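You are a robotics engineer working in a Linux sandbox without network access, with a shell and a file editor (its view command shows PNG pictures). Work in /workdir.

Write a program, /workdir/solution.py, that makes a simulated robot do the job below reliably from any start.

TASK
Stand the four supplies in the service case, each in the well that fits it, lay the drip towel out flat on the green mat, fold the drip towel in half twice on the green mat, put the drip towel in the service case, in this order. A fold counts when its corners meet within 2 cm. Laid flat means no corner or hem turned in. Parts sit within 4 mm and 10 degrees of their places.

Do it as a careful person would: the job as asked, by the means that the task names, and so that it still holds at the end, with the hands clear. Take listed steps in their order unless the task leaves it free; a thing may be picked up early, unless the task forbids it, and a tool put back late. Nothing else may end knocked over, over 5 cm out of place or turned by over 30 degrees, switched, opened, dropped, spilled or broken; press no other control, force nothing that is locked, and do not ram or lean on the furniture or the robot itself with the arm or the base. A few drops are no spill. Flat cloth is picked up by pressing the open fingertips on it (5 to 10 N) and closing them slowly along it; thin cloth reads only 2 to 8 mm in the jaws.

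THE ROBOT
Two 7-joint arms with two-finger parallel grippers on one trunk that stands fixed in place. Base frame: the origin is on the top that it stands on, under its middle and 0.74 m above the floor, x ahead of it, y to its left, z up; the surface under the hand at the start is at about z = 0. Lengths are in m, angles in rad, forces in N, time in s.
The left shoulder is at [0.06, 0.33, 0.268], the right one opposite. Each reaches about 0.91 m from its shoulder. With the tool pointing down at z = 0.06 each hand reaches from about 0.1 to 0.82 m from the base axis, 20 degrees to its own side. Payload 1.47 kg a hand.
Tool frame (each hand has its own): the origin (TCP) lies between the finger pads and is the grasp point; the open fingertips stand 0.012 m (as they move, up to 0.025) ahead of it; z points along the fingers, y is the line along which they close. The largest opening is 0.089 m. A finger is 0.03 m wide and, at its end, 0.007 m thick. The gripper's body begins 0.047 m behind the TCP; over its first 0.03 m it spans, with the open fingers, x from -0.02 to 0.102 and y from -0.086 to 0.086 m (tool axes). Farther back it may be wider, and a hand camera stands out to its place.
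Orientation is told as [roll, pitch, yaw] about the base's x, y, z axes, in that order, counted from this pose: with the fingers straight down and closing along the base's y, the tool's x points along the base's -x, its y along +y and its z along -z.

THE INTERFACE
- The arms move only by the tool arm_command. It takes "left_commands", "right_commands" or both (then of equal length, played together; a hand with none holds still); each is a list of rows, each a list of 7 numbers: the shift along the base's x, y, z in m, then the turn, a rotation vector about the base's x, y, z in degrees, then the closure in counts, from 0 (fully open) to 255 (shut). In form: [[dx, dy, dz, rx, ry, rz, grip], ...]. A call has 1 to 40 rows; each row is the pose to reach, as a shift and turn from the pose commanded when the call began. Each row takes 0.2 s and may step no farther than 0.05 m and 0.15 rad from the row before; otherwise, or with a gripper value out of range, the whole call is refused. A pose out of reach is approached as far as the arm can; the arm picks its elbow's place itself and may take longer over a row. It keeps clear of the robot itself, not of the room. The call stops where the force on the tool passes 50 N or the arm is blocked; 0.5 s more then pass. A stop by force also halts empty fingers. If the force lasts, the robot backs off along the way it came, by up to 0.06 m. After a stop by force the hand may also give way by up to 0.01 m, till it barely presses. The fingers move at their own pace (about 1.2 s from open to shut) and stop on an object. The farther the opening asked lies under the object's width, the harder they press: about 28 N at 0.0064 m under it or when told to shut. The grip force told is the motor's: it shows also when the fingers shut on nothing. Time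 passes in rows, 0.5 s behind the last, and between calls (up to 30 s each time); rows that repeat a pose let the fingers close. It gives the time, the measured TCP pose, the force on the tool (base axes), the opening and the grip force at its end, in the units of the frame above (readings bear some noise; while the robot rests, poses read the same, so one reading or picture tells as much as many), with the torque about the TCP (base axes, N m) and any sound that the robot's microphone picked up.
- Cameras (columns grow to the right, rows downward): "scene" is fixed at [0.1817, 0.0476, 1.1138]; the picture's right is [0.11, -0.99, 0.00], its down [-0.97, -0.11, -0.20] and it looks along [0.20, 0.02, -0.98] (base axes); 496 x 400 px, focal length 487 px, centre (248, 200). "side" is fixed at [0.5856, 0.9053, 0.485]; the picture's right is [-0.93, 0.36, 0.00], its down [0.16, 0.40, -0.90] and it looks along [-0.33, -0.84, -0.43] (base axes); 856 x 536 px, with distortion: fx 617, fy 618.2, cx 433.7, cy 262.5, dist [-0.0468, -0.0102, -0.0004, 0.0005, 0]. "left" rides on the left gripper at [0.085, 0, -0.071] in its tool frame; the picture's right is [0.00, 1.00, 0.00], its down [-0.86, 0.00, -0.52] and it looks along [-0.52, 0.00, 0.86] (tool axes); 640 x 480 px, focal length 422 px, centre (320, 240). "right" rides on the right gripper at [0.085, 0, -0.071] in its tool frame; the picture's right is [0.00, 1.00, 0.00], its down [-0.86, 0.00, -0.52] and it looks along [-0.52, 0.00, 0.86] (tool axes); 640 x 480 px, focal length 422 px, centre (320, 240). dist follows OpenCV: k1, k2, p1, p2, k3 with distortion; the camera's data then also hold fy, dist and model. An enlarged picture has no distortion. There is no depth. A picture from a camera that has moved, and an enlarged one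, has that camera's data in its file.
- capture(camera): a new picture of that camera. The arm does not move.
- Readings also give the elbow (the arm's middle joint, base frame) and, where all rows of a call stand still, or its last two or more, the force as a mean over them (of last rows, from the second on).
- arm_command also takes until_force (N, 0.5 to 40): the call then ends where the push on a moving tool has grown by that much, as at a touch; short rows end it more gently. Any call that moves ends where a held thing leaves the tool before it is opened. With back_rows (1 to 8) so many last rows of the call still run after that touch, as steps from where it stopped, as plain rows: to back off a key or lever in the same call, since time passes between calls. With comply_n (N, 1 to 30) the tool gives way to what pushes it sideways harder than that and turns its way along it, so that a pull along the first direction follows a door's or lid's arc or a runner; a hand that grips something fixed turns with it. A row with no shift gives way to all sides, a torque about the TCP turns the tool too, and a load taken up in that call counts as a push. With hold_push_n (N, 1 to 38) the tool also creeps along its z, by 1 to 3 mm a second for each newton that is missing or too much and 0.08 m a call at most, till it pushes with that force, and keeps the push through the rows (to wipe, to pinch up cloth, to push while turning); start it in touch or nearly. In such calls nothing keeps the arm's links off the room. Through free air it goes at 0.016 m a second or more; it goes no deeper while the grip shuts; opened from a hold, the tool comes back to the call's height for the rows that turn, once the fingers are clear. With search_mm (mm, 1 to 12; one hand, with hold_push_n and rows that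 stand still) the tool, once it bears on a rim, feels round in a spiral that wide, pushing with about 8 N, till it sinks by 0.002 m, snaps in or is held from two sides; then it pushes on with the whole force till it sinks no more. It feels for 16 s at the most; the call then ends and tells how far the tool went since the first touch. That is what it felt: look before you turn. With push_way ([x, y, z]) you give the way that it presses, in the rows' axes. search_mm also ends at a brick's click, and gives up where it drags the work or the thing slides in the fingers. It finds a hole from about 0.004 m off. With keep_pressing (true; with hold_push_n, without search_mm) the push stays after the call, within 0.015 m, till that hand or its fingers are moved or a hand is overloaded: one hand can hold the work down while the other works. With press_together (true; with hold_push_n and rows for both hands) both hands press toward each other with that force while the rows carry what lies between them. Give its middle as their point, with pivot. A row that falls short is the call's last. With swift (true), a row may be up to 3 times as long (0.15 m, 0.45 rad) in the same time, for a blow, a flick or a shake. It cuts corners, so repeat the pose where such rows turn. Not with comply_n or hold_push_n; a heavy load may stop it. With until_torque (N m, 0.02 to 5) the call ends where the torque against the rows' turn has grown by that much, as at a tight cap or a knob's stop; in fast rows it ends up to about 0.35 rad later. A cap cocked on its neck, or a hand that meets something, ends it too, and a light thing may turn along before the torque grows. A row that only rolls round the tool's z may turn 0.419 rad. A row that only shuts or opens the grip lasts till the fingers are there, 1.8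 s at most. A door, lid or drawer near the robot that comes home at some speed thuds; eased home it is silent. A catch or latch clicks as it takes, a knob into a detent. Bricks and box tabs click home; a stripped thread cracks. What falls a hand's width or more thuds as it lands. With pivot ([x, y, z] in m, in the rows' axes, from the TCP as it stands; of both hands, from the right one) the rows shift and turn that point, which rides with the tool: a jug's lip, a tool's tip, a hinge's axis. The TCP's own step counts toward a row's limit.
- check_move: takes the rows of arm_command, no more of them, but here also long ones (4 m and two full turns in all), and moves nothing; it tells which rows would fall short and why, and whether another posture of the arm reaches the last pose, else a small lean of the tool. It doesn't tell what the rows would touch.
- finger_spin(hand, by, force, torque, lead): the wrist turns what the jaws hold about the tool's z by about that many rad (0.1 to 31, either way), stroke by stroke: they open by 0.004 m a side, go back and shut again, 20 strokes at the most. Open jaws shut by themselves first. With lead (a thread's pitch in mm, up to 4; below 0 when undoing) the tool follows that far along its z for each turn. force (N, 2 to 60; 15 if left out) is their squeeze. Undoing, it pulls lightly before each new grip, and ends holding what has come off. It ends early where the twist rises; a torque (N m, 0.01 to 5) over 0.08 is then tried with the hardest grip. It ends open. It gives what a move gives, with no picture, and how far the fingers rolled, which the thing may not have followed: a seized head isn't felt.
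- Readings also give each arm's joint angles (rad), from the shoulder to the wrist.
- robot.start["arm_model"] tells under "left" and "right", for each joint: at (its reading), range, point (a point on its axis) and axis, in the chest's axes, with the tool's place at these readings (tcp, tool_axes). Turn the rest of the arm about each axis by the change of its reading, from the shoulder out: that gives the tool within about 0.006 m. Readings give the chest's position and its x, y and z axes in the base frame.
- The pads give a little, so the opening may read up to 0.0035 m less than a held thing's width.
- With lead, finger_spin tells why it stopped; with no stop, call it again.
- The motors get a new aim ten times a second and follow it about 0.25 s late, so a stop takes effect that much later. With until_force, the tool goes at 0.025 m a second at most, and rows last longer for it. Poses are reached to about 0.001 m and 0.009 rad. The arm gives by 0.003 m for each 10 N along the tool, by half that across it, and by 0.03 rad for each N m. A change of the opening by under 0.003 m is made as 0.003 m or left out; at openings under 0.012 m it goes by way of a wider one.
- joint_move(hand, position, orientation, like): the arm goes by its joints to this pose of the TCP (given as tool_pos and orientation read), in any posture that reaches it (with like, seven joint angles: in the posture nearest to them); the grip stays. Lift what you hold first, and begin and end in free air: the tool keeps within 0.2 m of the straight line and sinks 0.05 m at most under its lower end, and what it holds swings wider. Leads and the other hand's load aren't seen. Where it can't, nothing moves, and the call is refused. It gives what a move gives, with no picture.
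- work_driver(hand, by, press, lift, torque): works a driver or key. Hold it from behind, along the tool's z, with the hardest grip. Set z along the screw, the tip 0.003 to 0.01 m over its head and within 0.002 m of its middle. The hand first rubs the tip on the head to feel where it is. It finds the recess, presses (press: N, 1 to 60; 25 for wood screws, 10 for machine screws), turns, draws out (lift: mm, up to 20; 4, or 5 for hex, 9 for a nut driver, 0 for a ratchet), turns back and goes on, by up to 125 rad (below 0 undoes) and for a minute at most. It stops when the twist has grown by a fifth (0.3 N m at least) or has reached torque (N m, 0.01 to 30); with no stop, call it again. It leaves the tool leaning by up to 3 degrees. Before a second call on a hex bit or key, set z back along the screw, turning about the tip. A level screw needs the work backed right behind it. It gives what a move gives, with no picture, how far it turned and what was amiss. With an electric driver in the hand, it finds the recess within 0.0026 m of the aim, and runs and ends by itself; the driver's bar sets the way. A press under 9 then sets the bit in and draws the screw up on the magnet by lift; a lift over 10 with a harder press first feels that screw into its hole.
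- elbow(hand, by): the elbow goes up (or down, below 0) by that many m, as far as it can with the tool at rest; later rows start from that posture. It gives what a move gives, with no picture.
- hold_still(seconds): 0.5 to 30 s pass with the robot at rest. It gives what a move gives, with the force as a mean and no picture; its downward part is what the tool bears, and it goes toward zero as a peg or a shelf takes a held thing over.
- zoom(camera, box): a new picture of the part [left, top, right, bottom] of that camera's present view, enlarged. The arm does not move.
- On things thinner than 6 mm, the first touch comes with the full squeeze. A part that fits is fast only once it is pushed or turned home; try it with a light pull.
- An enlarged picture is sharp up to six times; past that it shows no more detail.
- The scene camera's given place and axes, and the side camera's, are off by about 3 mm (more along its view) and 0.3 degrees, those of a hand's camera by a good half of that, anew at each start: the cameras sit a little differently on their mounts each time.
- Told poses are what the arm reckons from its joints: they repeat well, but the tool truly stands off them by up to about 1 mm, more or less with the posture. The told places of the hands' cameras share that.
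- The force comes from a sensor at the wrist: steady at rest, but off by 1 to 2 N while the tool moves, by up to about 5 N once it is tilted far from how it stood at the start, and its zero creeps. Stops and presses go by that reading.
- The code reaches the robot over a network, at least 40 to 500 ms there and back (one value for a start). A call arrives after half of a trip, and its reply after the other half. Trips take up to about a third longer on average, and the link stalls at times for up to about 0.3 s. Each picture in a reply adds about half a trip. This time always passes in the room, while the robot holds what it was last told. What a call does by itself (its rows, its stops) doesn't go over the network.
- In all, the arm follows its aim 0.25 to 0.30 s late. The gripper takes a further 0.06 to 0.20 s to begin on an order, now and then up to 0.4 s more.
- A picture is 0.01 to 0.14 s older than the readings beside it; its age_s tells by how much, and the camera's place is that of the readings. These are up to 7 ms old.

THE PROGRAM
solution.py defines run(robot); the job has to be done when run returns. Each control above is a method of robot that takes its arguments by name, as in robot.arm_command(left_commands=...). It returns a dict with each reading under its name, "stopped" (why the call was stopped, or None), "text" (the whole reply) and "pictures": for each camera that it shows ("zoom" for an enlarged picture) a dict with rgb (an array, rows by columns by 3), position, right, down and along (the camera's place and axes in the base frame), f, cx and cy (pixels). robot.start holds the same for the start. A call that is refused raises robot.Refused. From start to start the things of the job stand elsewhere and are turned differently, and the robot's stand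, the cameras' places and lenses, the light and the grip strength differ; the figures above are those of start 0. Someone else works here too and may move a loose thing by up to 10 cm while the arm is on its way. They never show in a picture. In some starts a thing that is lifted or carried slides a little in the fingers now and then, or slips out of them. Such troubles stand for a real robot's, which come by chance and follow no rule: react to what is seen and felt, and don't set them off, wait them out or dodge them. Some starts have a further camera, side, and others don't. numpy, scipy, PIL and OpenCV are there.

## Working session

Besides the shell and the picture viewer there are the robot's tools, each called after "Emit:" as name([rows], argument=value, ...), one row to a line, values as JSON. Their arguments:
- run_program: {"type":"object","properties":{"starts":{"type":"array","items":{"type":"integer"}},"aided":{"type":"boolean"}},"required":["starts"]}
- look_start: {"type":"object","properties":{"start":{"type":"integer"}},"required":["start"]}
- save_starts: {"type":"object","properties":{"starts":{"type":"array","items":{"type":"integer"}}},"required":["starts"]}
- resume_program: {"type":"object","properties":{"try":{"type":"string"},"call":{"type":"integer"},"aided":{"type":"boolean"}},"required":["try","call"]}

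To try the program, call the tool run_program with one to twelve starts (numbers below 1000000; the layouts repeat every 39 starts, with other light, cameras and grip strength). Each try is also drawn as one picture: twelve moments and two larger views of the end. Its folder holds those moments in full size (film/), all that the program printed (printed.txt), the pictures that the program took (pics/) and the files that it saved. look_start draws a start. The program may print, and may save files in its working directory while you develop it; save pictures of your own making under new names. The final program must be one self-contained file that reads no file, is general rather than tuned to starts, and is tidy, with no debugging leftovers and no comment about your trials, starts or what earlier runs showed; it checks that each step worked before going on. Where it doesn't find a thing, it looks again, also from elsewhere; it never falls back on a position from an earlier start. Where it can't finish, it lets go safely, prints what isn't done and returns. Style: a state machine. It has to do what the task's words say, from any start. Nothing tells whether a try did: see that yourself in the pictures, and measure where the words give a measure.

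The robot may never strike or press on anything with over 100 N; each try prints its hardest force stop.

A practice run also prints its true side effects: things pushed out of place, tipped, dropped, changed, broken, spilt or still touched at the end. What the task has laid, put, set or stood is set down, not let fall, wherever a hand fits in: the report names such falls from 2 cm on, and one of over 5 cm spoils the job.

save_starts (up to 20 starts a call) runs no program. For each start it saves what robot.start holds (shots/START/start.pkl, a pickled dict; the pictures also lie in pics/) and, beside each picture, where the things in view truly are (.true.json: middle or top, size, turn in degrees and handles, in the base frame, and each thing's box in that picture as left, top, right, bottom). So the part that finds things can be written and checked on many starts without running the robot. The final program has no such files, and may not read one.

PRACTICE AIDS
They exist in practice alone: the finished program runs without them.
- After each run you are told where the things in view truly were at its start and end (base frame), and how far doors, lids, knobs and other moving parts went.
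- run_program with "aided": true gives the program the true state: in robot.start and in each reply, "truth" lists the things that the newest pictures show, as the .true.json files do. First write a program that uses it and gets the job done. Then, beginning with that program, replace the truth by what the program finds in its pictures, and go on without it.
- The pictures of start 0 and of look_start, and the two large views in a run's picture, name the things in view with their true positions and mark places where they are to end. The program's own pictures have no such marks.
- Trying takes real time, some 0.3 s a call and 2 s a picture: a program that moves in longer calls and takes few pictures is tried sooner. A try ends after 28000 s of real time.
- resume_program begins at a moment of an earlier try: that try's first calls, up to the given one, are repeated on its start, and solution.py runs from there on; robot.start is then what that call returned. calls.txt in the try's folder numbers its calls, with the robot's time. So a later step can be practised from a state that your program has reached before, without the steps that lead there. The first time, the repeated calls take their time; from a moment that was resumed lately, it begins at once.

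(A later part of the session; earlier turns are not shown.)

```bash
cd /workdir; for s in 828803 947609; do echo == $s; n=$(grep -n 'verdict' runs/043_start$s/log.txt | head -1 | cut -d: -f1); sed -n "$n,\$p" runs/043_start$s/log.txt | grep -A9 'act draw' | sed -e 's/q=\[[^]]*\]//g' | cut -c1-260 | grep -v -E '^ridge|^pinched|STATE|joint|hold_s|x0[0-9]*_|^enter|^--' | head -19; done; grep '^case' runs/043_start947609/log.txt | tail -16 | cut -c6- | tr '\n' ' '; ls runs/043_start828803/o*.png runs/043_start947609/o*.png | xargs -n1 basename | tr '\n' ' '
```

```text
== 828803
act draw [[0.3, 0.358]]
  #362 [957.8/2121] arm_c4  | l [0.3   0.358 0.054] [-0.   -0.01 -1.52] F=[-0.6 -1.5 -0.7] w=0.0436 g=0.0   
  #363 [960.0/2125] arm_c5 {'until_force': 8.0} | l [0.3   0.358 0.036] [-0.   -0.01 -1.52] F=[ 0.2 -1.8  0.1] w=0.0436 g=0.1  STOP stopped in row 5 (left hand): the force on the tool changed by as much as was asked; the commanded pose now lies on the  
  #364 [962.9/2136] arm_c6 {'hold_push_n': 7.0} | l [0.3   0.358 0.031] [ 0.   -0.01 -1.52] F=[-0.2 -1.1 -0.6] w=0.0 g=21.6   
  #365 [964.3/2139] arm_c2  | l [0.3   0.359 0.075] [ 0.   -0.01 -1.52] F=[-0.6 -1.1 -1. ] w=0.0 g=22.1   
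SETBACK the towel is not in the fingers
  #366 [965.6/2141] arm_c2  | l [0.3   0.359 0.046] [-0.   -0.01 -1.52] F=[-0.5 -1.  -0.9] w=0.0 g=21.7   
act draw [[0.321, 0.36]]
  #384 [1013.1/2203] arm_c4  | l [0.321 0.361 0.053] [-0.   -0.01 -1.56] F=[-0.4 -1.5 -0.7] w=0.0444 g=0.1   
  #385 [1015.3/2207] arm_c5 {'until_force': 8.0} | l [0.321 0.361 0.036] [-0.   -0.01 -1.56] F=[-0.7 -1.4 -0.3] w=0.0444 g=0.2  STOP stopped in row 5 (left hand): the force on the tool changed by as much as was asked; the commanded pose now lies on the  
  #386 [1018.3/2218] arm_c6 {'hold_push_n': 7.0} | l [0.32  0.361 0.036] [-0.01 -0.01 -1.56] F=[-4.1 -1.3  8.7] w=0.0 g=21.9   
  #387 [1019.6/2221] arm_c2  | l [0.321 0.361 0.072] [ 0.   -0.01 -1.56] F=[-0.4 -1.2 -1.1] w=0.0 g=23.1   
SETBACK the towel is not in the fingers
act draw [[0.34, 0.39]]
  #406 [1065.5/2279] arm_c4  | l [0.339 0.391 0.07 ] [-0.07 -0.02 -1.57] F=[ 0.  -1.3 -0.6] w=0.0552 g=0.2  STOP stopped in row 4 (left hand): the force on the tool passed its limit at 51 N (the readings are from after the stop); the ['stops so far: 1, the har
SETBACK a hand met something on its way to the towel
  #407 [1066.8/2280] arm_c1  | l [0.339 0.391 0.07 ] [-0.06 -0.02 -1.58] F=[-0.5 -1.2 -0.5] w=0.0632 g=0.1   ['stops so far: 1, the hardest at 51 N']
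  #408 [1068.8/2282] arm_c5  | l [0.339 0.391 0.17 ] [-0.06 -0.02 -1.58] F=[ 0.1 -0.7 -1.1] w=0.0632 g=0.2   ['stops so far: 1, the hardest at 51 N']
== 947609
act draw [[0.299, 0.16]]
  #244 [547.7/1195] arm_c4  | r [0.297 0.16  0.053] [ 0.   0.  -1.3] F=[-1.6 -1.7  1.9] w=0.0464 g=0.0   
  #245 [549.2/1203] arm_c5 {'until_force': 8.0} | r [0.3   0.159 0.045] [ 0.   0.  -1.3] F=[-0.1  0.   0.2] w=0.0435 g=0.0  STOP stopped in row 4 (right hand): the force on the tool changed by as much as was asked; the commanded pose now lies on the 
  #246 [551.9/1210] arm_c6 {'hold_push_n': 7.0} | r [0.302 0.161 0.044] [ 0.01  0.   -1.31] F=[ 2.1 -1.9  8.1] w=0.0 g=17.1   
  #247 [553.0/1213] arm_c2  | r [0.296 0.159 0.069] [-0.   0.  -1.3] F=[-0.2  0.  -0.1] w=0.0 g=18.6  STOP stopped in row 2 (right hand): the held thing left the tool; the commanded pose is now the measured one 
  #248 [553.9/1214] arm_c1  | r [0.299 0.159 0.075] [-0.   0.  -1.3] F=[-0.1  0.1 -0.5] w=0.0 g=18.8   
act draw [[0.27, 0.16]]
  #265 [583.6/1248] arm_c4  | r [0.27  0.161 0.053] [ 0.   -0.   -1.33] F=[-0.1 -0.2  0.2] w=0.0435 g=0.0   
  #266 [585.3/1252] arm_c5 {'until_force': 8.0} | r [0.27  0.16  0.032] [-0.    0.   -1.32] F=[0.1 0.  1.1] w=0.0435 g=0.0   
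  #267 [588.4/1270] arm_c6 {'hold_push_n': 7.0} | r [0.272 0.162 0.036] [ 0.    0.01 -1.33] F=[ 1.7 -1.2  9.3] w=0.0064 g=14.5   
  #268 [590.0/1278] arm_c2  | r [0.268 0.158 0.069] [-0.01 -0.   -1.32] F=[-0.4  0.7 -0.2] w=0.0029 g=22.6   
  #269 [596.5/1308] arm_c29  | r [ 0.625 -0.053  0.395] [-0.7   0.28  1.89] F=[-0.7  0.1 -0.9] w=0.0029 g=23.3   
hung [0.0029]
act draw [[0.376, -0.19]]
  #297 [667.9/1482] arm_c4  | r [ 0.376 -0.19   0.054] [-0.   -0.04 -1.61] F=[-0.2  0.3 -0.1] w=0.0442 g=0.1   
  #298 [669.6/1484] arm_c5 {'until_force': 8.0} | r [ 0.377 -0.19   0.032] [ 0.   -0.04 -1.61] F=[-0.4  0.1  0.2] w=0.0442 g=0.0   
  #299 [672.4/1490] arm_c6 {'hold_push_n': 7.0} | r [ 0.377 -0.189  0.027] [ 0.   -0.03 -1.62] F=[-1.8 -0.1  7.1] w=0.0026 g=22.7   
  #300 [673.5/1494] arm_c2  | r [ 0.376 -0.191  0.072] [ 0.   -0.04 -1.62] F=[-0.6 -0.2 -0.1] w=0.0026 g=22.7   
  #301 [679.3/1511] arm_c25  | r [ 0.626 -0.053  0.396] [-0.71  0.28  1.89] F=[-0.3  0.4 -1.1] w=0.0026 g=23.4   
<[0.361 0.172 0.   ] y1.76 s0.63> <[0.356 0.172 0.   ] y1.75 s0.34> <[0.353 0.167 0.   ] y1.75 s0.31> <[0.357 0.172 0.   ] y1.75 s0.31> <[0.337 0.164 0.   ] y1.75 s0.37> <[0.36  0.173 0.   ] y1.75 s0.29> <[0.356 0.172 0.   ] y1.75 s0.33> <[0.357 0.168 0.   ] y1.76 s0.30> <[0.357 0.172 0.   ] y1.75 s0.30> <[0.337 0.164 0.   ] y1.75 s0.37> <[0.359 0.172 0.   ] y1.74 s0.28> <[0.356 0.172 0.   ] y1.75 s0.32> <[0.356 0.168 0.   ] y1.76 s0.31> <[0.357 0.172 0.   ] y1.75 s0.31> <[0.337 0.164 0.   ] y1.76 s0.35> <[0.36  0.173 0.   ] y1.75 s0.27> o01draw.png o02spread.png o03fold.png o04fold2.png o05stow.png o06draw.png o07spread.png o08spread.png o09spread.png o10spread.png o11fold.png o12fold2.png o13stow.png o14draw.png o15draw.png o16draw.png o01draw.png o02draw.png o03spread.png o04spread.png o05fold.png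 o06fold2.png o07stow.png o08draw.png o09draw.png o10spread.png o11draw.png o12spread.png o13spread.png o14spread.png o15fold.png o16fold2.png 
```

```bash
cd /workdir; ls; wc -l src/*.py; ls runs | tail -15; cat mk.sh
```

```text
__pycache__
dev
mk.sh
pics
runs
shots
solution.py
src
start0
   127 src/a_geometry.py
   159 src/b_arm.py
   254 src/c_body.py
   290 src/d_vision.py
   174 src/e_models.py
   343 src/f_supplies.py
   507 src/g_towel.py
   168 src/h_job.py
  2022 total
042_start793640
042_start856153
042_start903810
043_start179784
043_start282234
043_start349946
043_start446570
043_start663555
043_start689817
043_start747335
043_start790955
043_start804766
043_start828803
043_start898339
043_start947609
#!/bin/bash
# mk.sh EXP : dev build;  mk.sh : final build
cd /workdir
if [ -n "$1" ]; then cat src/[a-z]_*.py dev/harness.py dev/$1.py > solution.py
else cat src/[a-z]_*.py | grep -v '^\s*dbg(' > solution.py; fi
cat src/[a-z]_*.py dev/harness.py > dev/core.py
python3 -m py_compile solution.py && wc -l solution.py
```

```bash
cd /workdir; cat src/g_towel.py
```

```text
# ---------------------------------------------------------------- the towel's shape

TOWEL = 0.313                     # side of the towel
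STRIP_SIZE = vec(0.159, 0.316)    # the towel folded once, and twice
FOLDED_SIZE = vec(0.16, 0.16)
SCRAP_TRAY = vec(0.095, 0.103)    # a tray of the towel's colour
CORNER_BERTH = 0.058              # pinches keep this far from the corners, which would stay creased
NARROWEST_HOLD = 0.112            # least distance between the two hands
WIDEST_HOLD = 0.215
WIDEST_SWING = np.radians(125)    # turned farther, the arms would cross
FLIP_GAIN = 0.2                   # a towel laid on its other face comes to lie smoother
HEM_LINE = 3.5                    # a hem lying on the towel is this much sharper than the weave
HEM_INSET = 0.013
HEM_OPENING = 0.044


class Pinch(NamedTuple):
    """Where to take the cloth, the line along which the fingers close, and their opening."""
    point: np.ndarray
    way: np.ndarray
    opening: float
    splay: float = 0.0            # extra lean of the wrist away from the other hand
    rake: float = 0.0             # more of that, only while the cloth is taken
    slack: float = 0.003          # the hand then comes this much nearer, as taut cloth pulls out of the grip

    def yaws(self):
        return [heading(self.way) + sense * np.pi / 2 for sense in (1, -1)]


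class Hold(NamedTuple):
    """Pinches for both hands, and how they swing round to lay the towel, perhaps on its other face."""
    cost: float
    pinches: tuple
    swing: float
    flips: bool
    one_hem: bool


class Shape:
    """The towel as it lies, with places along its rim and how unlike a bare hem each is."""
    STRIDE = 4

    def __init__(self, outline, relief):
        self.outline, self.relief = outline, relief
        points, stride = outline.points, self.STRIDE
        self.points = ndimage.uniform_filter1d(points, 4 * stride + 1, axis=0, mode="wrap")[::stride]
        chords = np.roll(points, -2 * stride, 0) - np.roll(points, 2 * stride, 0)
        self.inward = np.array([perp(unit(chord)) for chord in chords[::stride]])
        heights = relief(self.points[:, None] + vec(0.008, 0.015, 0.025, 0.035, 0.045)[:, None] * self.inward[:, None])
        excess = np.clip(heights - 0.0032, 0, 0.012) / 0.004
        self.thickness = ndimage.uniform_filter1d(excess @ vec(0.3, 0.3, 0.2, 0.15, 0.05), 3, mode="wrap")
        corners = np.reshape(outline.tips(), (-1, 2))
        berth = np.linalg.norm(self.points[:, None] - corners, axis=2).min(1, initial=TOWEL)
        bend = np.abs(outline.bends(0.016))[::stride]
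        self.costs = (self.thickness + np.clip((CORNER_BERTH - berth) / 0.012, 0, None) ** 2
                      + 4 * np.clip(bend - 0.2, 0, None) ** 2)

    def pinch(self, index, inset=HEM_INSET):
        return Pinch(self.points[index] + inset * self.inward[index], self.inward[index], HEM_OPENING)

    def single_pinches(self):
        """Pinches on the rim that lie apart, the best first; then some farther in, for a towel that lies hemmed in."""
        chosen = []
        for index in np.argsort(self.costs):
            if all(norm(self.points[index] - self.points[other]) > 0.04 for other in chosen):
                chosen.append(index)
        pinches = [self.pinch(index, inset) for inset in (HEM_INSET, 0.045, 0.075) for index in chosen[:6]]
        return [pinch for pinch in pinches if self.outline.covers(pinch.point + HEM_INSET * pinch.way)]

    def holds(self, facing):
        """Unlike pairs of pinches by which to hang the towel and lay it toward `facing`, the best first."""
        count, found, chosen = len(self.points), [], []
        sites = np.flatnonzero(self.costs < 2.5)
        for i, j in itertools.permutations(sites, 2):
            span, steps = norm(self.points[j] - self.points[i]), (j - i) % count
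            if not (NARROWEST_HOLD < span < WIDEST_HOLD and steps < count / 2):
                continue
            between = np.arange(i, i + steps) % count
            inward = perp(unit(self.points[j] - self.points[i]))
            bow = np.abs((self.points[between] - self.points[i]) @ inward).max()
            cost = self.costs[i] + self.costs[j] + self.thickness[between].mean() + 10 * max(0, 0.195 - span)
            cost += np.clip((bow - 0.012) / 0.015, 0, 1.5)
            for flips in (False, True):
                swing = wrap(facing - heading(inward) + flips * np.pi)
                if abs(swing) < WIDEST_SWING:
                    found.append((cost + 0.15 * swing ** 2 - FLIP_GAIN * flips, i, j, swing, flips, bow < 0.02))
        for cost, i, j, swing, flips, one_hem in sorted(found):
            key = np.r_[self.points[i], self.points[j], flips]
            if all(np.abs(key - other).max() > 0.028 for other in chosen):
                chosen.append(key)
                yield Hold(cost, (self.pinch(i), self.pinch(j)), swing, flips, one_hem)

    def middle_pinch(self, across, sense, inset, opening):
        """A pinch midway along one of the two sides that run along `across`.

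        What the side lacks of the towel's length is taken to lie in its bumps.
        """
        centre, outward = self.outline.box.centre, sense * perp(across)
        a, b = ((self.outline.points - centre) @ np.array([across, outward]).T).T
        side = np.median(b[(b > 0) & (np.abs(a) < 0.025)])
        band = np.abs(b - side + 0.028) < 0.014
        low, high = np.median(a[band & (a < 0)]), np.median(a[band & (a > 0)])
        line = centre + np.linspace(low + 0.008, high - 0.008, 60)[:, None] * across + (side - 0.028) * outward
        heights = self.relief(line)
        bumps = np.clip(heights - np.median(heights) - 0.001, 0, 0.012).reshape(2, -1) ** 2
        share = (bumps[1].sum() - bumps[0].sum()) / (bumps.sum() + 2e-5)
        lack = TOWEL - (high - low)
        middle = (low + high) / 2 + (share * lack / 2 if 0 < lack < 0.04 else 0.0)
        dbg('middle', round(high - low, 4), round(share, 2))
        return Pinch(centre + middle * across + (side - inset) * outward, across, opening)


# ---------------------------------------------------------------- handling the towel

PINCH_FORCE = 7.0
HOVER = 0.13
TOUCH = 0.031                     # tool height at which half-open fingertips are just off the table
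DOUBLE_LOOP = (0.0031, 0.0075)    # a loop of doubled cloth reads this in the jaws; a bunch reads more
LIFTED = 0.075
LAID = 0.046                      # tool height at which held cloth is let go
NEAREST_LAY = 0.24                # least x at which the hands lay cloth down
PAST_EDGE = 0.27                  # this far ahead of the mat's middle, cloth hangs clear of the table
TRAIL = 0.07                      # towed cloth turns like a trailer of this length
STRETCH = 0.012                   # each hand moves this far out as the open towel lands, to draw it smooth
OVER_WALL = 0.088                 # tool height at which towed cloth crosses the case's wall


class Stage(NamedTuple):
    """A waypoint of held cloth: the hold's middle, the share of its swing done, the wrists' lean, the hands' spread."""
    middle: np.ndarray
    height: float
    share: float = 1.0
    lean: np.ndarray = vec(0, 0)
    stretch: float = 0.0


def tips(point, height, yaw, lean):
    """The tool pose whose fingertips are over the point."""
    return tool(at(point + 0.02 * lean, height), yaw, lean)


def pinning(pose, way, openings):
    """The pose, and the poses that keep the rear fingertip in its place while the other one opens along `way`."""
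    sense = np.sign(pose.R[:2, 1] @ way)
    return [pose] + [pose.shifted(pose.R @ vec(0, sense * (opening - openings[0]) / 2,
                                               finger_reach(openings[0]) - finger_reach(opening))) for opening in openings]


def hoist(middle, target, top, lean=vec(0, 0)):
    """Stages that lift the cloth and swing it round on the way to hang over `target`."""
    return [Stage(middle, 0.19, 0.0)] + [
        Stage(middle + share * (target - middle), min(top, 0.19 + 0.45 * share), share, share * lean)
        for share in np.linspace(0.2, 1, 5)]


def draw_down(start, end, depth, height=LAID, lead=0.0, stretch=0.0):
    """Stages that draw cloth hanging `depth` deep from over `start` down to `end`; the wrists lead by an angle."""
    way = unit(end - start)
    return [Stage(start + 0.65 * (end - start), height + 0.2 * depth, 1, min(max(lead, 0), 0.6) * way),
            Stage(start + 0.93 * (end - start), height + 0.01, 1, lead * way), Stage(end, height, 1, lead * way, stretch)]


def tow(start, outward, tray, way):
    """Stages that tow cloth round a bend and over a wall into the tray; each share is the cloth's turn in rad.

    If the way leads toward the supplies, the wrist leans back from them at the end.
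    """
    back = 0.35 * min(0.0, way @ perp(along(tray.angle)))
    gate, end = tray.centre - 0.16 * way, tray.centre + 0.062 * way
    pull = 0.45 * norm(gate - start)
    bend = BPoly(np.array([start, start + pull * outward, gate - pull * way, gate])[:, None], (0, 1))
    points = np.vstack([bend(np.linspace(0, 1, 25)[1:]), np.linspace(gate, end, 16)[1:]])
    stages, tail = [], start - TRAIL * outward
    for point in points:
        tail = point - TRAIL * unit(point - tail)
        height = np.interp(norm(point - end), (0, 0.04, 0.13, 0.22, 0.3), (0.04, 0.05, OVER_WALL, OVER_WALL, 0.065))
        lean = np.interp(norm(point - end), (0.03, 0.15), (back, 0)) * way
        stages.append(Stage(point, height, wrap(heading(point - tail) - heading(outward)), lean))
    return stages[2::3]


class TowelWork:
    """Looks at the towel and handles it."""

    def __init__(self, body):
        self.body = body
        self.mat = None
        self.scrap_tray = None

    def watch(self, centre):
        """The hands step aside and look at the table round `centre`."""
        body = self.body
        for hand in sorted(HANDS, key=lambda h: -SIDE[h] * (body.pose(h).p[1] - centre[1])):
            side = SIDE[hand]
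            eyes = [vec(0.4, centre[1] + side * out, 0.5) for out in (0.18, 0.28, 0.38, 0.48, 0.1)]
            body.go_to(hand, [camera_pose(eye, at(centre, 0) + vec(0, side * 0.03, 0), vec(0, -side))
                              for eye in eyes])
        if min(body.opening(hand) for hand in HANDS) < 0.085:
            body.grip(HANDS, 0)
        return body.pictures(HANDS)

    def step_aside(self, hand):
        side, place = SIDE[hand], vec(0.42, SIDE[hand] * 0.52, 0.36)
        if norm(self.body.pose(hand).p - place) > 0.01:
            self.body.go_to(hand, [tool(place, side * yaw, vec(-0.3, side * 0.3)) for yaw in (1.6, 2.4)])

    def align_cameras(self, overview):
        """Looks at the mat from several sides with each hand, to learn just how the cameras sit."""
        body = self.body
        centre = find_mat([overview]).centre
        body.keep_near(centre)
        looks = {hand: [view] for hand, view in zip(HANDS, self.watch(centre))}
        for hand, side in SIDE.items():
            self.step_aside(OTHER[hand])
            for eye, aim, tops in (((0.06, 0.03, 0.44), (0.0, -0.03), ((0, 1), (0.5, 1), (1, 0.5))),
                                   ((0.07, 0.0, 0.31), (0.07, 0.0), ((1, 0), (1, 0.4), (-1, 0)))):
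                mirror = vec(1, side, 1)
                body.go_to(hand, [camera_pose(at(centre, 0) + mirror * eye, at(centre + mirror[:2] * aim, 0),
                                              mirror[:2] * top) for top in tops])
                looks[hand].append(body.picture(hand))
        body.mounts, self.mat = calibrate(looks, find_mat([looks[hand][0] for hand in HANDS]))

    def outline(self, views):
        patch, seen = colour_map(views, yellow, 0.003)
        cells = map_points(0)[..., :2]
        patch &= self.mat.local(cells)[..., 0] < self.mat.size[0] / 2 + 0.035
        patch = ndimage.binary_fill_holes(patch)
        score, tray = find_box(patch, SCRAP_TRAY)
        if score > 0.68 and self.mat.beyond(tray.centre) > 0.03:
            self.scrap_tray = tray
            self.body.obstacles["scrap tray"] = tray.wall_balls(0.025)
        if self.scrap_tray:
            patch &= self.scrap_tray.beyond(cells) > 0.01
        patch = patch.astype(np.uint8)
        core = largest_blob(cv2.morphologyEx(patch, cv2.MORPH_OPEN, disc(0.01)))
        if core.sum() * MAP_CELL ** 2 < 0.012:
            raise Setback("the towel is not in view")
        blob = largest_blob(patch & cv2.dilate(core, disc(0.022)))
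        dbg('survey', views)
        return Outline(blob), seen[cv2.dilate(blob, disc(0.005)) > 0].all()

    def find_towel(self, centre):
        for _ in range(3):
            views = self.watch(centre)
            outline, whole = self.outline(views)
            if whole:
                break
            centre = outline.centre
        return Shape(outline, Relief(views, self.mat, outline.points))

    def lane(self):
        """How far left of the mat's middle to lay the open towel: clear of the case, and where both hands reach."""
        half = self.mat.size[1] / 2
        room = min(half, self.mat.local(self.body.obstacles["case"][:, :2])[:, 1].min() - 0.015)
        spare = max(0.0, (room + half - TOWEL) / 2 - 0.02)
        return np.clip(-self.mat.centre[1], (room - half) / 2 - spare, (room - half) / 2 + spare)

    def carry_paths(self, pinches, stages, swing, eases=(0.5, 1.0)):
        """For each hand, the ways to come down on its pinch, carry it through the stages, and leave."""
        middle = np.mean([pinch.point for pinch in pinches.values()], axis=0)
        choices = {hand: [] for hand in pinches}
        for hand, pinch in pinches.items():
            span, elbow_room = norm(pinch.point - middle), self.body.arms[hand].elbow_room
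            splay = pinch.splay + (np.clip(6 * (0.1 - span), 0, 0.26) if span else 0.0)
            narrow = splay > 0.1
            for ease, yaw in itertools.product(eases, pinch.yaws()):
                lean = (splay + pinch.rake) * unit(pinch.point - middle) + (not narrow) * ease * elbow_room(pinch.point)
                most = 0.28 + pinch.splay + pinch.rake
                lean = np.clip(lean @ perp(pinch.way), -most, most) * perp(pinch.way)
                path = [tips(pinch.point, z, yaw, lean) for z in (HOVER, TOUCH + 0.015 * norm(lean), LIFTED)]
                for stage in stages:
                    out = along(heading(pinch.point - middle) + stage.share * swing)
                    point = stage.middle + max(span - pinch.slack + stage.stretch, 0) * out
                    room = ease * elbow_room(point)
                    room = 2 * (room @ perp(out)) * perp(out) if narrow else room
                    lean = stage.lean + (splay + (1 - stage.share) * pinch.rake) * out + room
                    path.append(tips(point, stage.height, yaw + stage.share * swing, lean))
                back = path[-1].shifted(-0.035 * path[-1].R[:, 2])
                choices[hand].append(path + [back, back.at_height(HOVER)])
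        return choices

    def lay_stages(self, middle, depth, end, slant=0.0, lean=0.59, **landing):
        """Stages that hang the towel past the table's edge and draw it in, till the hold is at `end`.

        Its hem thus slides up over the edge, and no corner lands on its tip and tucks under.
        """
        end = max(end[0], NEAREST_LAY - self.mat.centre[0]), end[1]
        far = self.mat.place(PAST_EDGE, end[1] + np.tan(slant) * (PAST_EDGE - end[0]))
        top, lean = depth + 0.045, -lean * along(self.mat.angle)
        return (hoist(middle, far, top, lean) + [Stage(far, top - 0.075, 1, lean)]
                + draw_down(far, self.mat.place(*end), depth, **landing))

    def plan_lay(self, pinches, swing, depth, end, slant=0.0, **landing):
        stages = self.lay_stages((pinches[0].point + pinches[1].point) / 2, depth, end, slant, **landing)
        leftward = perp(along(self.mat.angle - swing))
        pinches = dict(zip(HANDS, sorted(pinches, key=lambda pinch: -pinch.point @ leftward)))
        return self.body.plan(self.carry_paths(pinches, stages, wrap(swing + slant))), pinches

    def touch_down(self, paths):
        """Lowers the hands to the cloth, the last part by feel."""
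        if self.body.move({hand: [path[0].raised(0.022)] for hand, path in paths.items()}, 0.025):
            raise Setback("a hand met something on its way to the towel")
        self.body.move(paths, 0.005, until_force=8.0)

    def pinch_up(self, plan, pinches):
        """Presses the fingertips on the cloth, closes them, and lifts it a little."""
        body, grip = self.body, closure(max(pinch.opening for pinch in pinches.values()))
        body.grips.update(dict.fromkeys(pinches, grip))
        self.touch_down(plan.leg(1, 2, pinches))
        body.grip(pinches, *[grip] * 4, SHUT, SHUT, hold_push_n=PINCH_FORCE)
        body.haul(plan.leg(2, 3, pinches), 0.025)
        dbg('pinched', list(pinches))
        self.check_hold(pinches)

    def check_hold(self, hands):
        if min(self.body.opening(hand) for hand in hands) < 0.0007:
            raise Setback("the towel is not in the fingers")

    def bring(self, plan):
        """Takes the pinched cloth through the air and draws it down."""
        self.body.haul(plan.leg(2, -6))
        dbg('hung', list(plan.paths))
        self.body.haul(plan.leg(-6, -2), 0.03)

    def let_go(self, plan):
        dbg('letgo', list(plan.paths))
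        self.body.grip(plan.paths, closure(0.03))
        self.body.run(plan.leg(-2, None), 0.025, tolerance=0.04)

    def turn_out(self):
        """Strokes out the hem that the hands have just laid; in each, one finger pins the cloth and the other sweeps."""
        body, way = self.body, along(self.mat.angle)
        left, right = (body.pose(hand).p[:2] for hand in HANDS)
        choices = {}
        for hand in HANDS:
            out = SIDE[hand] * unit(left - right)
            pin = (left + right) / 2 + np.clip(norm(left - right) / 2, 0.09, 0.1) * out + 0.042 * way
            ease = np.clip(body.arms[hand].elbow_room(pin) @ out, -0.28, 0.28)
            choices[hand] = [[tips(pin - run * way, z, yaw, lean * out + tilt * way) for run, z in
                              ((0, HOVER), (0, TOUCH + 0.002 + 0.015 * abs(lean)), (0.044, 0.02), (0.044, HOVER))]
                             for lean, tilt in ((ease, 0.0), (ease, 0.12), (ease / 2 + 0.1, 0.12))
                             for yaw in Pinch(pin, way, 0).yaws()]
        plan = body.plan(choices, bias=0.4)
        dbg('turn out', plan.cost)
        if plan is NO_PLAN:
            return
        body.enter(plan)
        body.grips.update(dict.fromkeys(HANDS, closure(0.008)))
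        self.touch_down(plan.leg(1, 2))
        dbg('pinned')
        openings = [0.008] * 4 + list(np.linspace(0.008, FULL_OPENING, 11)) + [FULL_OPENING]
        rows = {hand: pinning(body.pose(hand), -way, openings) for hand in HANDS}
        body.command(rows, [closure(opening) for opening in openings], hold_push_n=2.5)
        dbg('swept')
        body.move({hand: [body.pose(hand).at_height(HOVER)] for hand in HANDS}, 0.03)

    def carry(self, plan, pinches):
        self.body.enter(plan)
        self.pinch_up(plan, pinches)
        self.bring(plan)
        self.let_go(plan)

    def draw_out(self, shape):
        """Hangs the towel from one hand and draws it onto the mat, so that a corner trails behind."""
        things = np.vstack(list(self.body.obstacles.values()))[:, :2]
        for pinch, hand in itertools.product(shape.single_pinches(), HANDS[::-1]):
            if SIDE[hand] * pinch.point[1] < -0.2 or np.linalg.norm(things - pinch.point, axis=1).min() < 0.04:
                continue
            self.step_aside(OTHER[hand])
            paths = []
            for slant, left in ((0.42, -0.08), (0.2, -0.02), (-0.42, 0.05), (0.2, -0.1)):
                stages = self.lay_stages(pinch.point, 0.35, (-0.13, self.lane() + left), slant, 0.75)
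                swing = wrap(self.mat.angle + slant - heading(pinch.way))
                paths += self.carry_paths({hand: pinch}, stages, swing)[hand]
            plan = self.body.plan({hand: paths}, bias=0.25)
            if plan is not NO_PLAN:
                dbg('act draw', [pinch])
                return self.carry(plan, {hand: pinch})
        raise Setback("neither hand reaches the towel")

    def spread(self, shape, worst):
        """Hangs the towel from both hands and lays it on the mat; returns the hold, if one is good enough."""
        lane = self.lane()
        for hold in itertools.islice(shape.holds(self.mat.angle), 10):
            if hold.cost > worst:
                break
            middle = (hold.pinches[0].point + hold.pinches[1].point) / 2
            aside = 0.6 * (middle - shape.outline.centre) @ perp(along(self.mat.angle - hold.swing))
            ends = ([((-0.115, lane + np.clip(aside, -0.04, 0.04)), 0.0)] if hold.one_hem
                    else [((-0.11, lane - 0.06), 0.35), ((-0.1, lane + 0.01), 0.0)])
            splays = (0.0, 0.2) if norm(middle - hold.pinches[0].point) > 0.075 else (0.0,)
            plan, pinches = handiest(
                self.plan_lay([pinch._replace(splay=splay) for pinch in hold.pinches], hold.swing, TOWEL, *end,
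                              stretch=STRETCH) for splay in splays for end in ends)
            dbg('spread plan', round(hold.cost, 2), 'FT'[int(hold.one_hem)] + 'nf'[hold.flips], round(np.degrees(hold.swing)), round(plan.cost, 1))
            if plan is not NO_PLAN:
                dbg('act spread', pinches.values())
                self.carry(plan, pinches)
                if hold.one_hem and hold.flips:
                    self.turn_out()
                return hold
        return None

    def fold_once(self, shape):
        """Lifts the flat towel by its middle line and lays it doubled, the fold toward the robot.

        Far to the right it is laid nearer and a little turned, so that both hands reach it for the next fold.
        """
        angle, lane = shape.outline.box.angle, self.lane()
        remote = max(0.0, -0.12 - self.mat.place(0.0, lane)[1])
        pinches = [shape.middle_pinch(along(angle), sense, 0.022, 0.034) for sense in (1, -1)]
        plan, pinches = handiest(
            self.plan_lay(pinches, self.mat.angle - angle, TOWEL / 2, (-0.06 - 0.35 * remote, lane + 0.13 * remote + left),
                          -1.6 * remote, height=0.035) for left in (0.0, -0.02, 0.02))
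        dbg('act fold', pinches.values())
        self.carry(plan, pinches)

    def fold_again(self, shape):
        """Lifts the doubled towel by its middle line and lays it down in four layers.

        The hand on the first fold raises a ridge in both layers; the other hand closes on that ridge.
        The wrists lead as it is laid, since a sharp bend at the fingers would shift the layers.
        """
        body, angle = self.body, shape.outline.box.angle
        near = shape.middle_pinch(perp(along(angle)), 1, 0.012, 0.034)._replace(slack=-0.002)
        far = shape.middle_pinch(perp(along(angle)), -1, 0.028, 0.05)._replace(slack=-0.002, rake=0.17)

        def lays(lead):
            for left, sense in itertools.product((0.0, 0.06, -0.06, 0.03, 0.09), (1, -1)):
                yield self.plan_lay([near, far], self.mat.angle - angle + sense * np.pi / 2, TOWEL / 2, (0.035, left),
                                    height=0.04, lead=lead)

        plan, pinches = handiest((handiest(lays(lead), 5.5) for lead in (0.7, 0.5)), 10.0)
        dbg('act fold2', pinches.values())
        first, second = sorted(HANDS, key=lambda hand: pinches[hand].point[0])
        body.enter(plan)
        self.pinch_up(plan, {first: pinches[first]})
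        if not self.holds_all_layers(first):
            body.run(plan.leg(1, 2, [first]), 0.025)
            self.pinch_up(plan, {first: pinches[first]})
        for lift, opening, press in ((0.0, 0.05, {}), (0.025, 0.05, {}), (0.0, 0.044, {"hold_push_n": 4.0})):
            if lift:
                body.haul({first: [body.pose(first).raised(lift)]}, 0.025)
            body.grip([second], closure(opening))
            body.haul(plan.leg(1, 2, [second]), 0.025)
            dbg('ridge', [second])
            body.grip([second], *[closure(opening)] * 3 * len(press), SHUT, **press)
            dbg('pinched', [second])
            if self.holds_all_layers(second):
                break
        self.check_hold(HANDS)
        self.bring(plan)
        self.let_go(plan)

    def holds_all_layers(self, hand):
        return DOUBLE_LOOP[0] < self.body.opening(hand) < DOUBLE_LOOP[1]

    def stow(self, shape, tray, inset):
        """Takes the folded towel by its last fold and tows it in over a wall of the compartment."""
        body, inward = self.body, along(shape.outline.box.angle)
        pinch = Pinch(shape.middle_pinch(perp(inward), 1, inset, 0.0).point, inward, inset + 0.014)
        ways = sorted((along(tray.angle + quarter * np.pi / 2) for quarter in (0, 2, -1)),
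                      key=lambda way: -way @ along(self.mat.angle + 1.8))
        self.step_aside("right")
        aside, tilt = at(-inward * pinch.opening / 2, 0), turn(-0.1 * at(perp(inward), 0))
        paths = [[Pose(pose.p + aside, tilt @ pose.R) for pose in path[:2]] + path[2:] for way in ways[:2] for path in
                 self.carry_paths({"left": pinch}, tow(pinch.point, -inward, tray, way), 1.0, (0, 0.5, 1))["left"]]
        walls = body.obstacles.pop("case")
        plan = body.plan({"left": paths}, bias=0.3)
        body.obstacles["case"] = walls
        dbg('act stow', [pinch])
        body.enter(plan)
        body.grips["left"] = closure(pinch.opening)
        self.touch_down(plan.leg(1, 2))
        self.scoop(pinch)
        dbg('pinched', ['left'])
        if self.holds_all_layers("left"):
            body.haul(plan.leg(2, 3), 0.025)
        if not self.holds_all_layers("left"):
            raise Setback("the fingers did not catch all layers cleanly")
        body.haul(plan.leg(3, -2), 0.03)
        self.let_go(plan)

    def scoop(self, pinch):
        """Closes the left hand on a folded edge; it follows its fingers, so the one on the cloth pins all layers.

        The last bit is closed off the table, where the layers are free to settle between the pads.
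        """
        body = self.body
        openings = [pinch.opening] * 4 + list(np.linspace(pinch.opening, 0.013, 7)) + [0.013] * 2
        rows = [body.pose("left").shifted(at(pinch.way * (pinch.opening - opening) / 2, 0)) for opening in openings]
        body.command({"left": rows[:1] + rows}, [closure(opening) for opening in openings], hold_push_n=6.0)
        body.move({"left": [body.pose("left").raised(0.005)]})
        body.grip(["left"], SHUT)

    def lies_in(self, tray):
        """Looks down on the compartment, and tells if the towel lies folded within its walls."""
        aim = at(tray.centre, 0)
        self.body.go_to("left", [camera_pose(aim + vec(ahead, 0, 0.42), aim, vec(x, y))
                                 for ahead in (0.03, 0.09) for y in (-1, 1) for x in (0, -0.5, 0.5)])
        self.body.grip(["left"], 0)
        view = self.body.picture("left")
        outline, whole = self.outline([view])
        dbg('lies in', whole, tray.beyond(outline.points).max(), outline.box.size, outline.area / TOWEL ** 2, sharpest_line(view, outline))
        return (whole and tray.beyond(outline.points).max() < 0.009 and outline.fills(FOLDED_SIZE, 0.012, 0.014, 0.025)
                and sharpest_line(view, outline) < HEM_LINE)
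```

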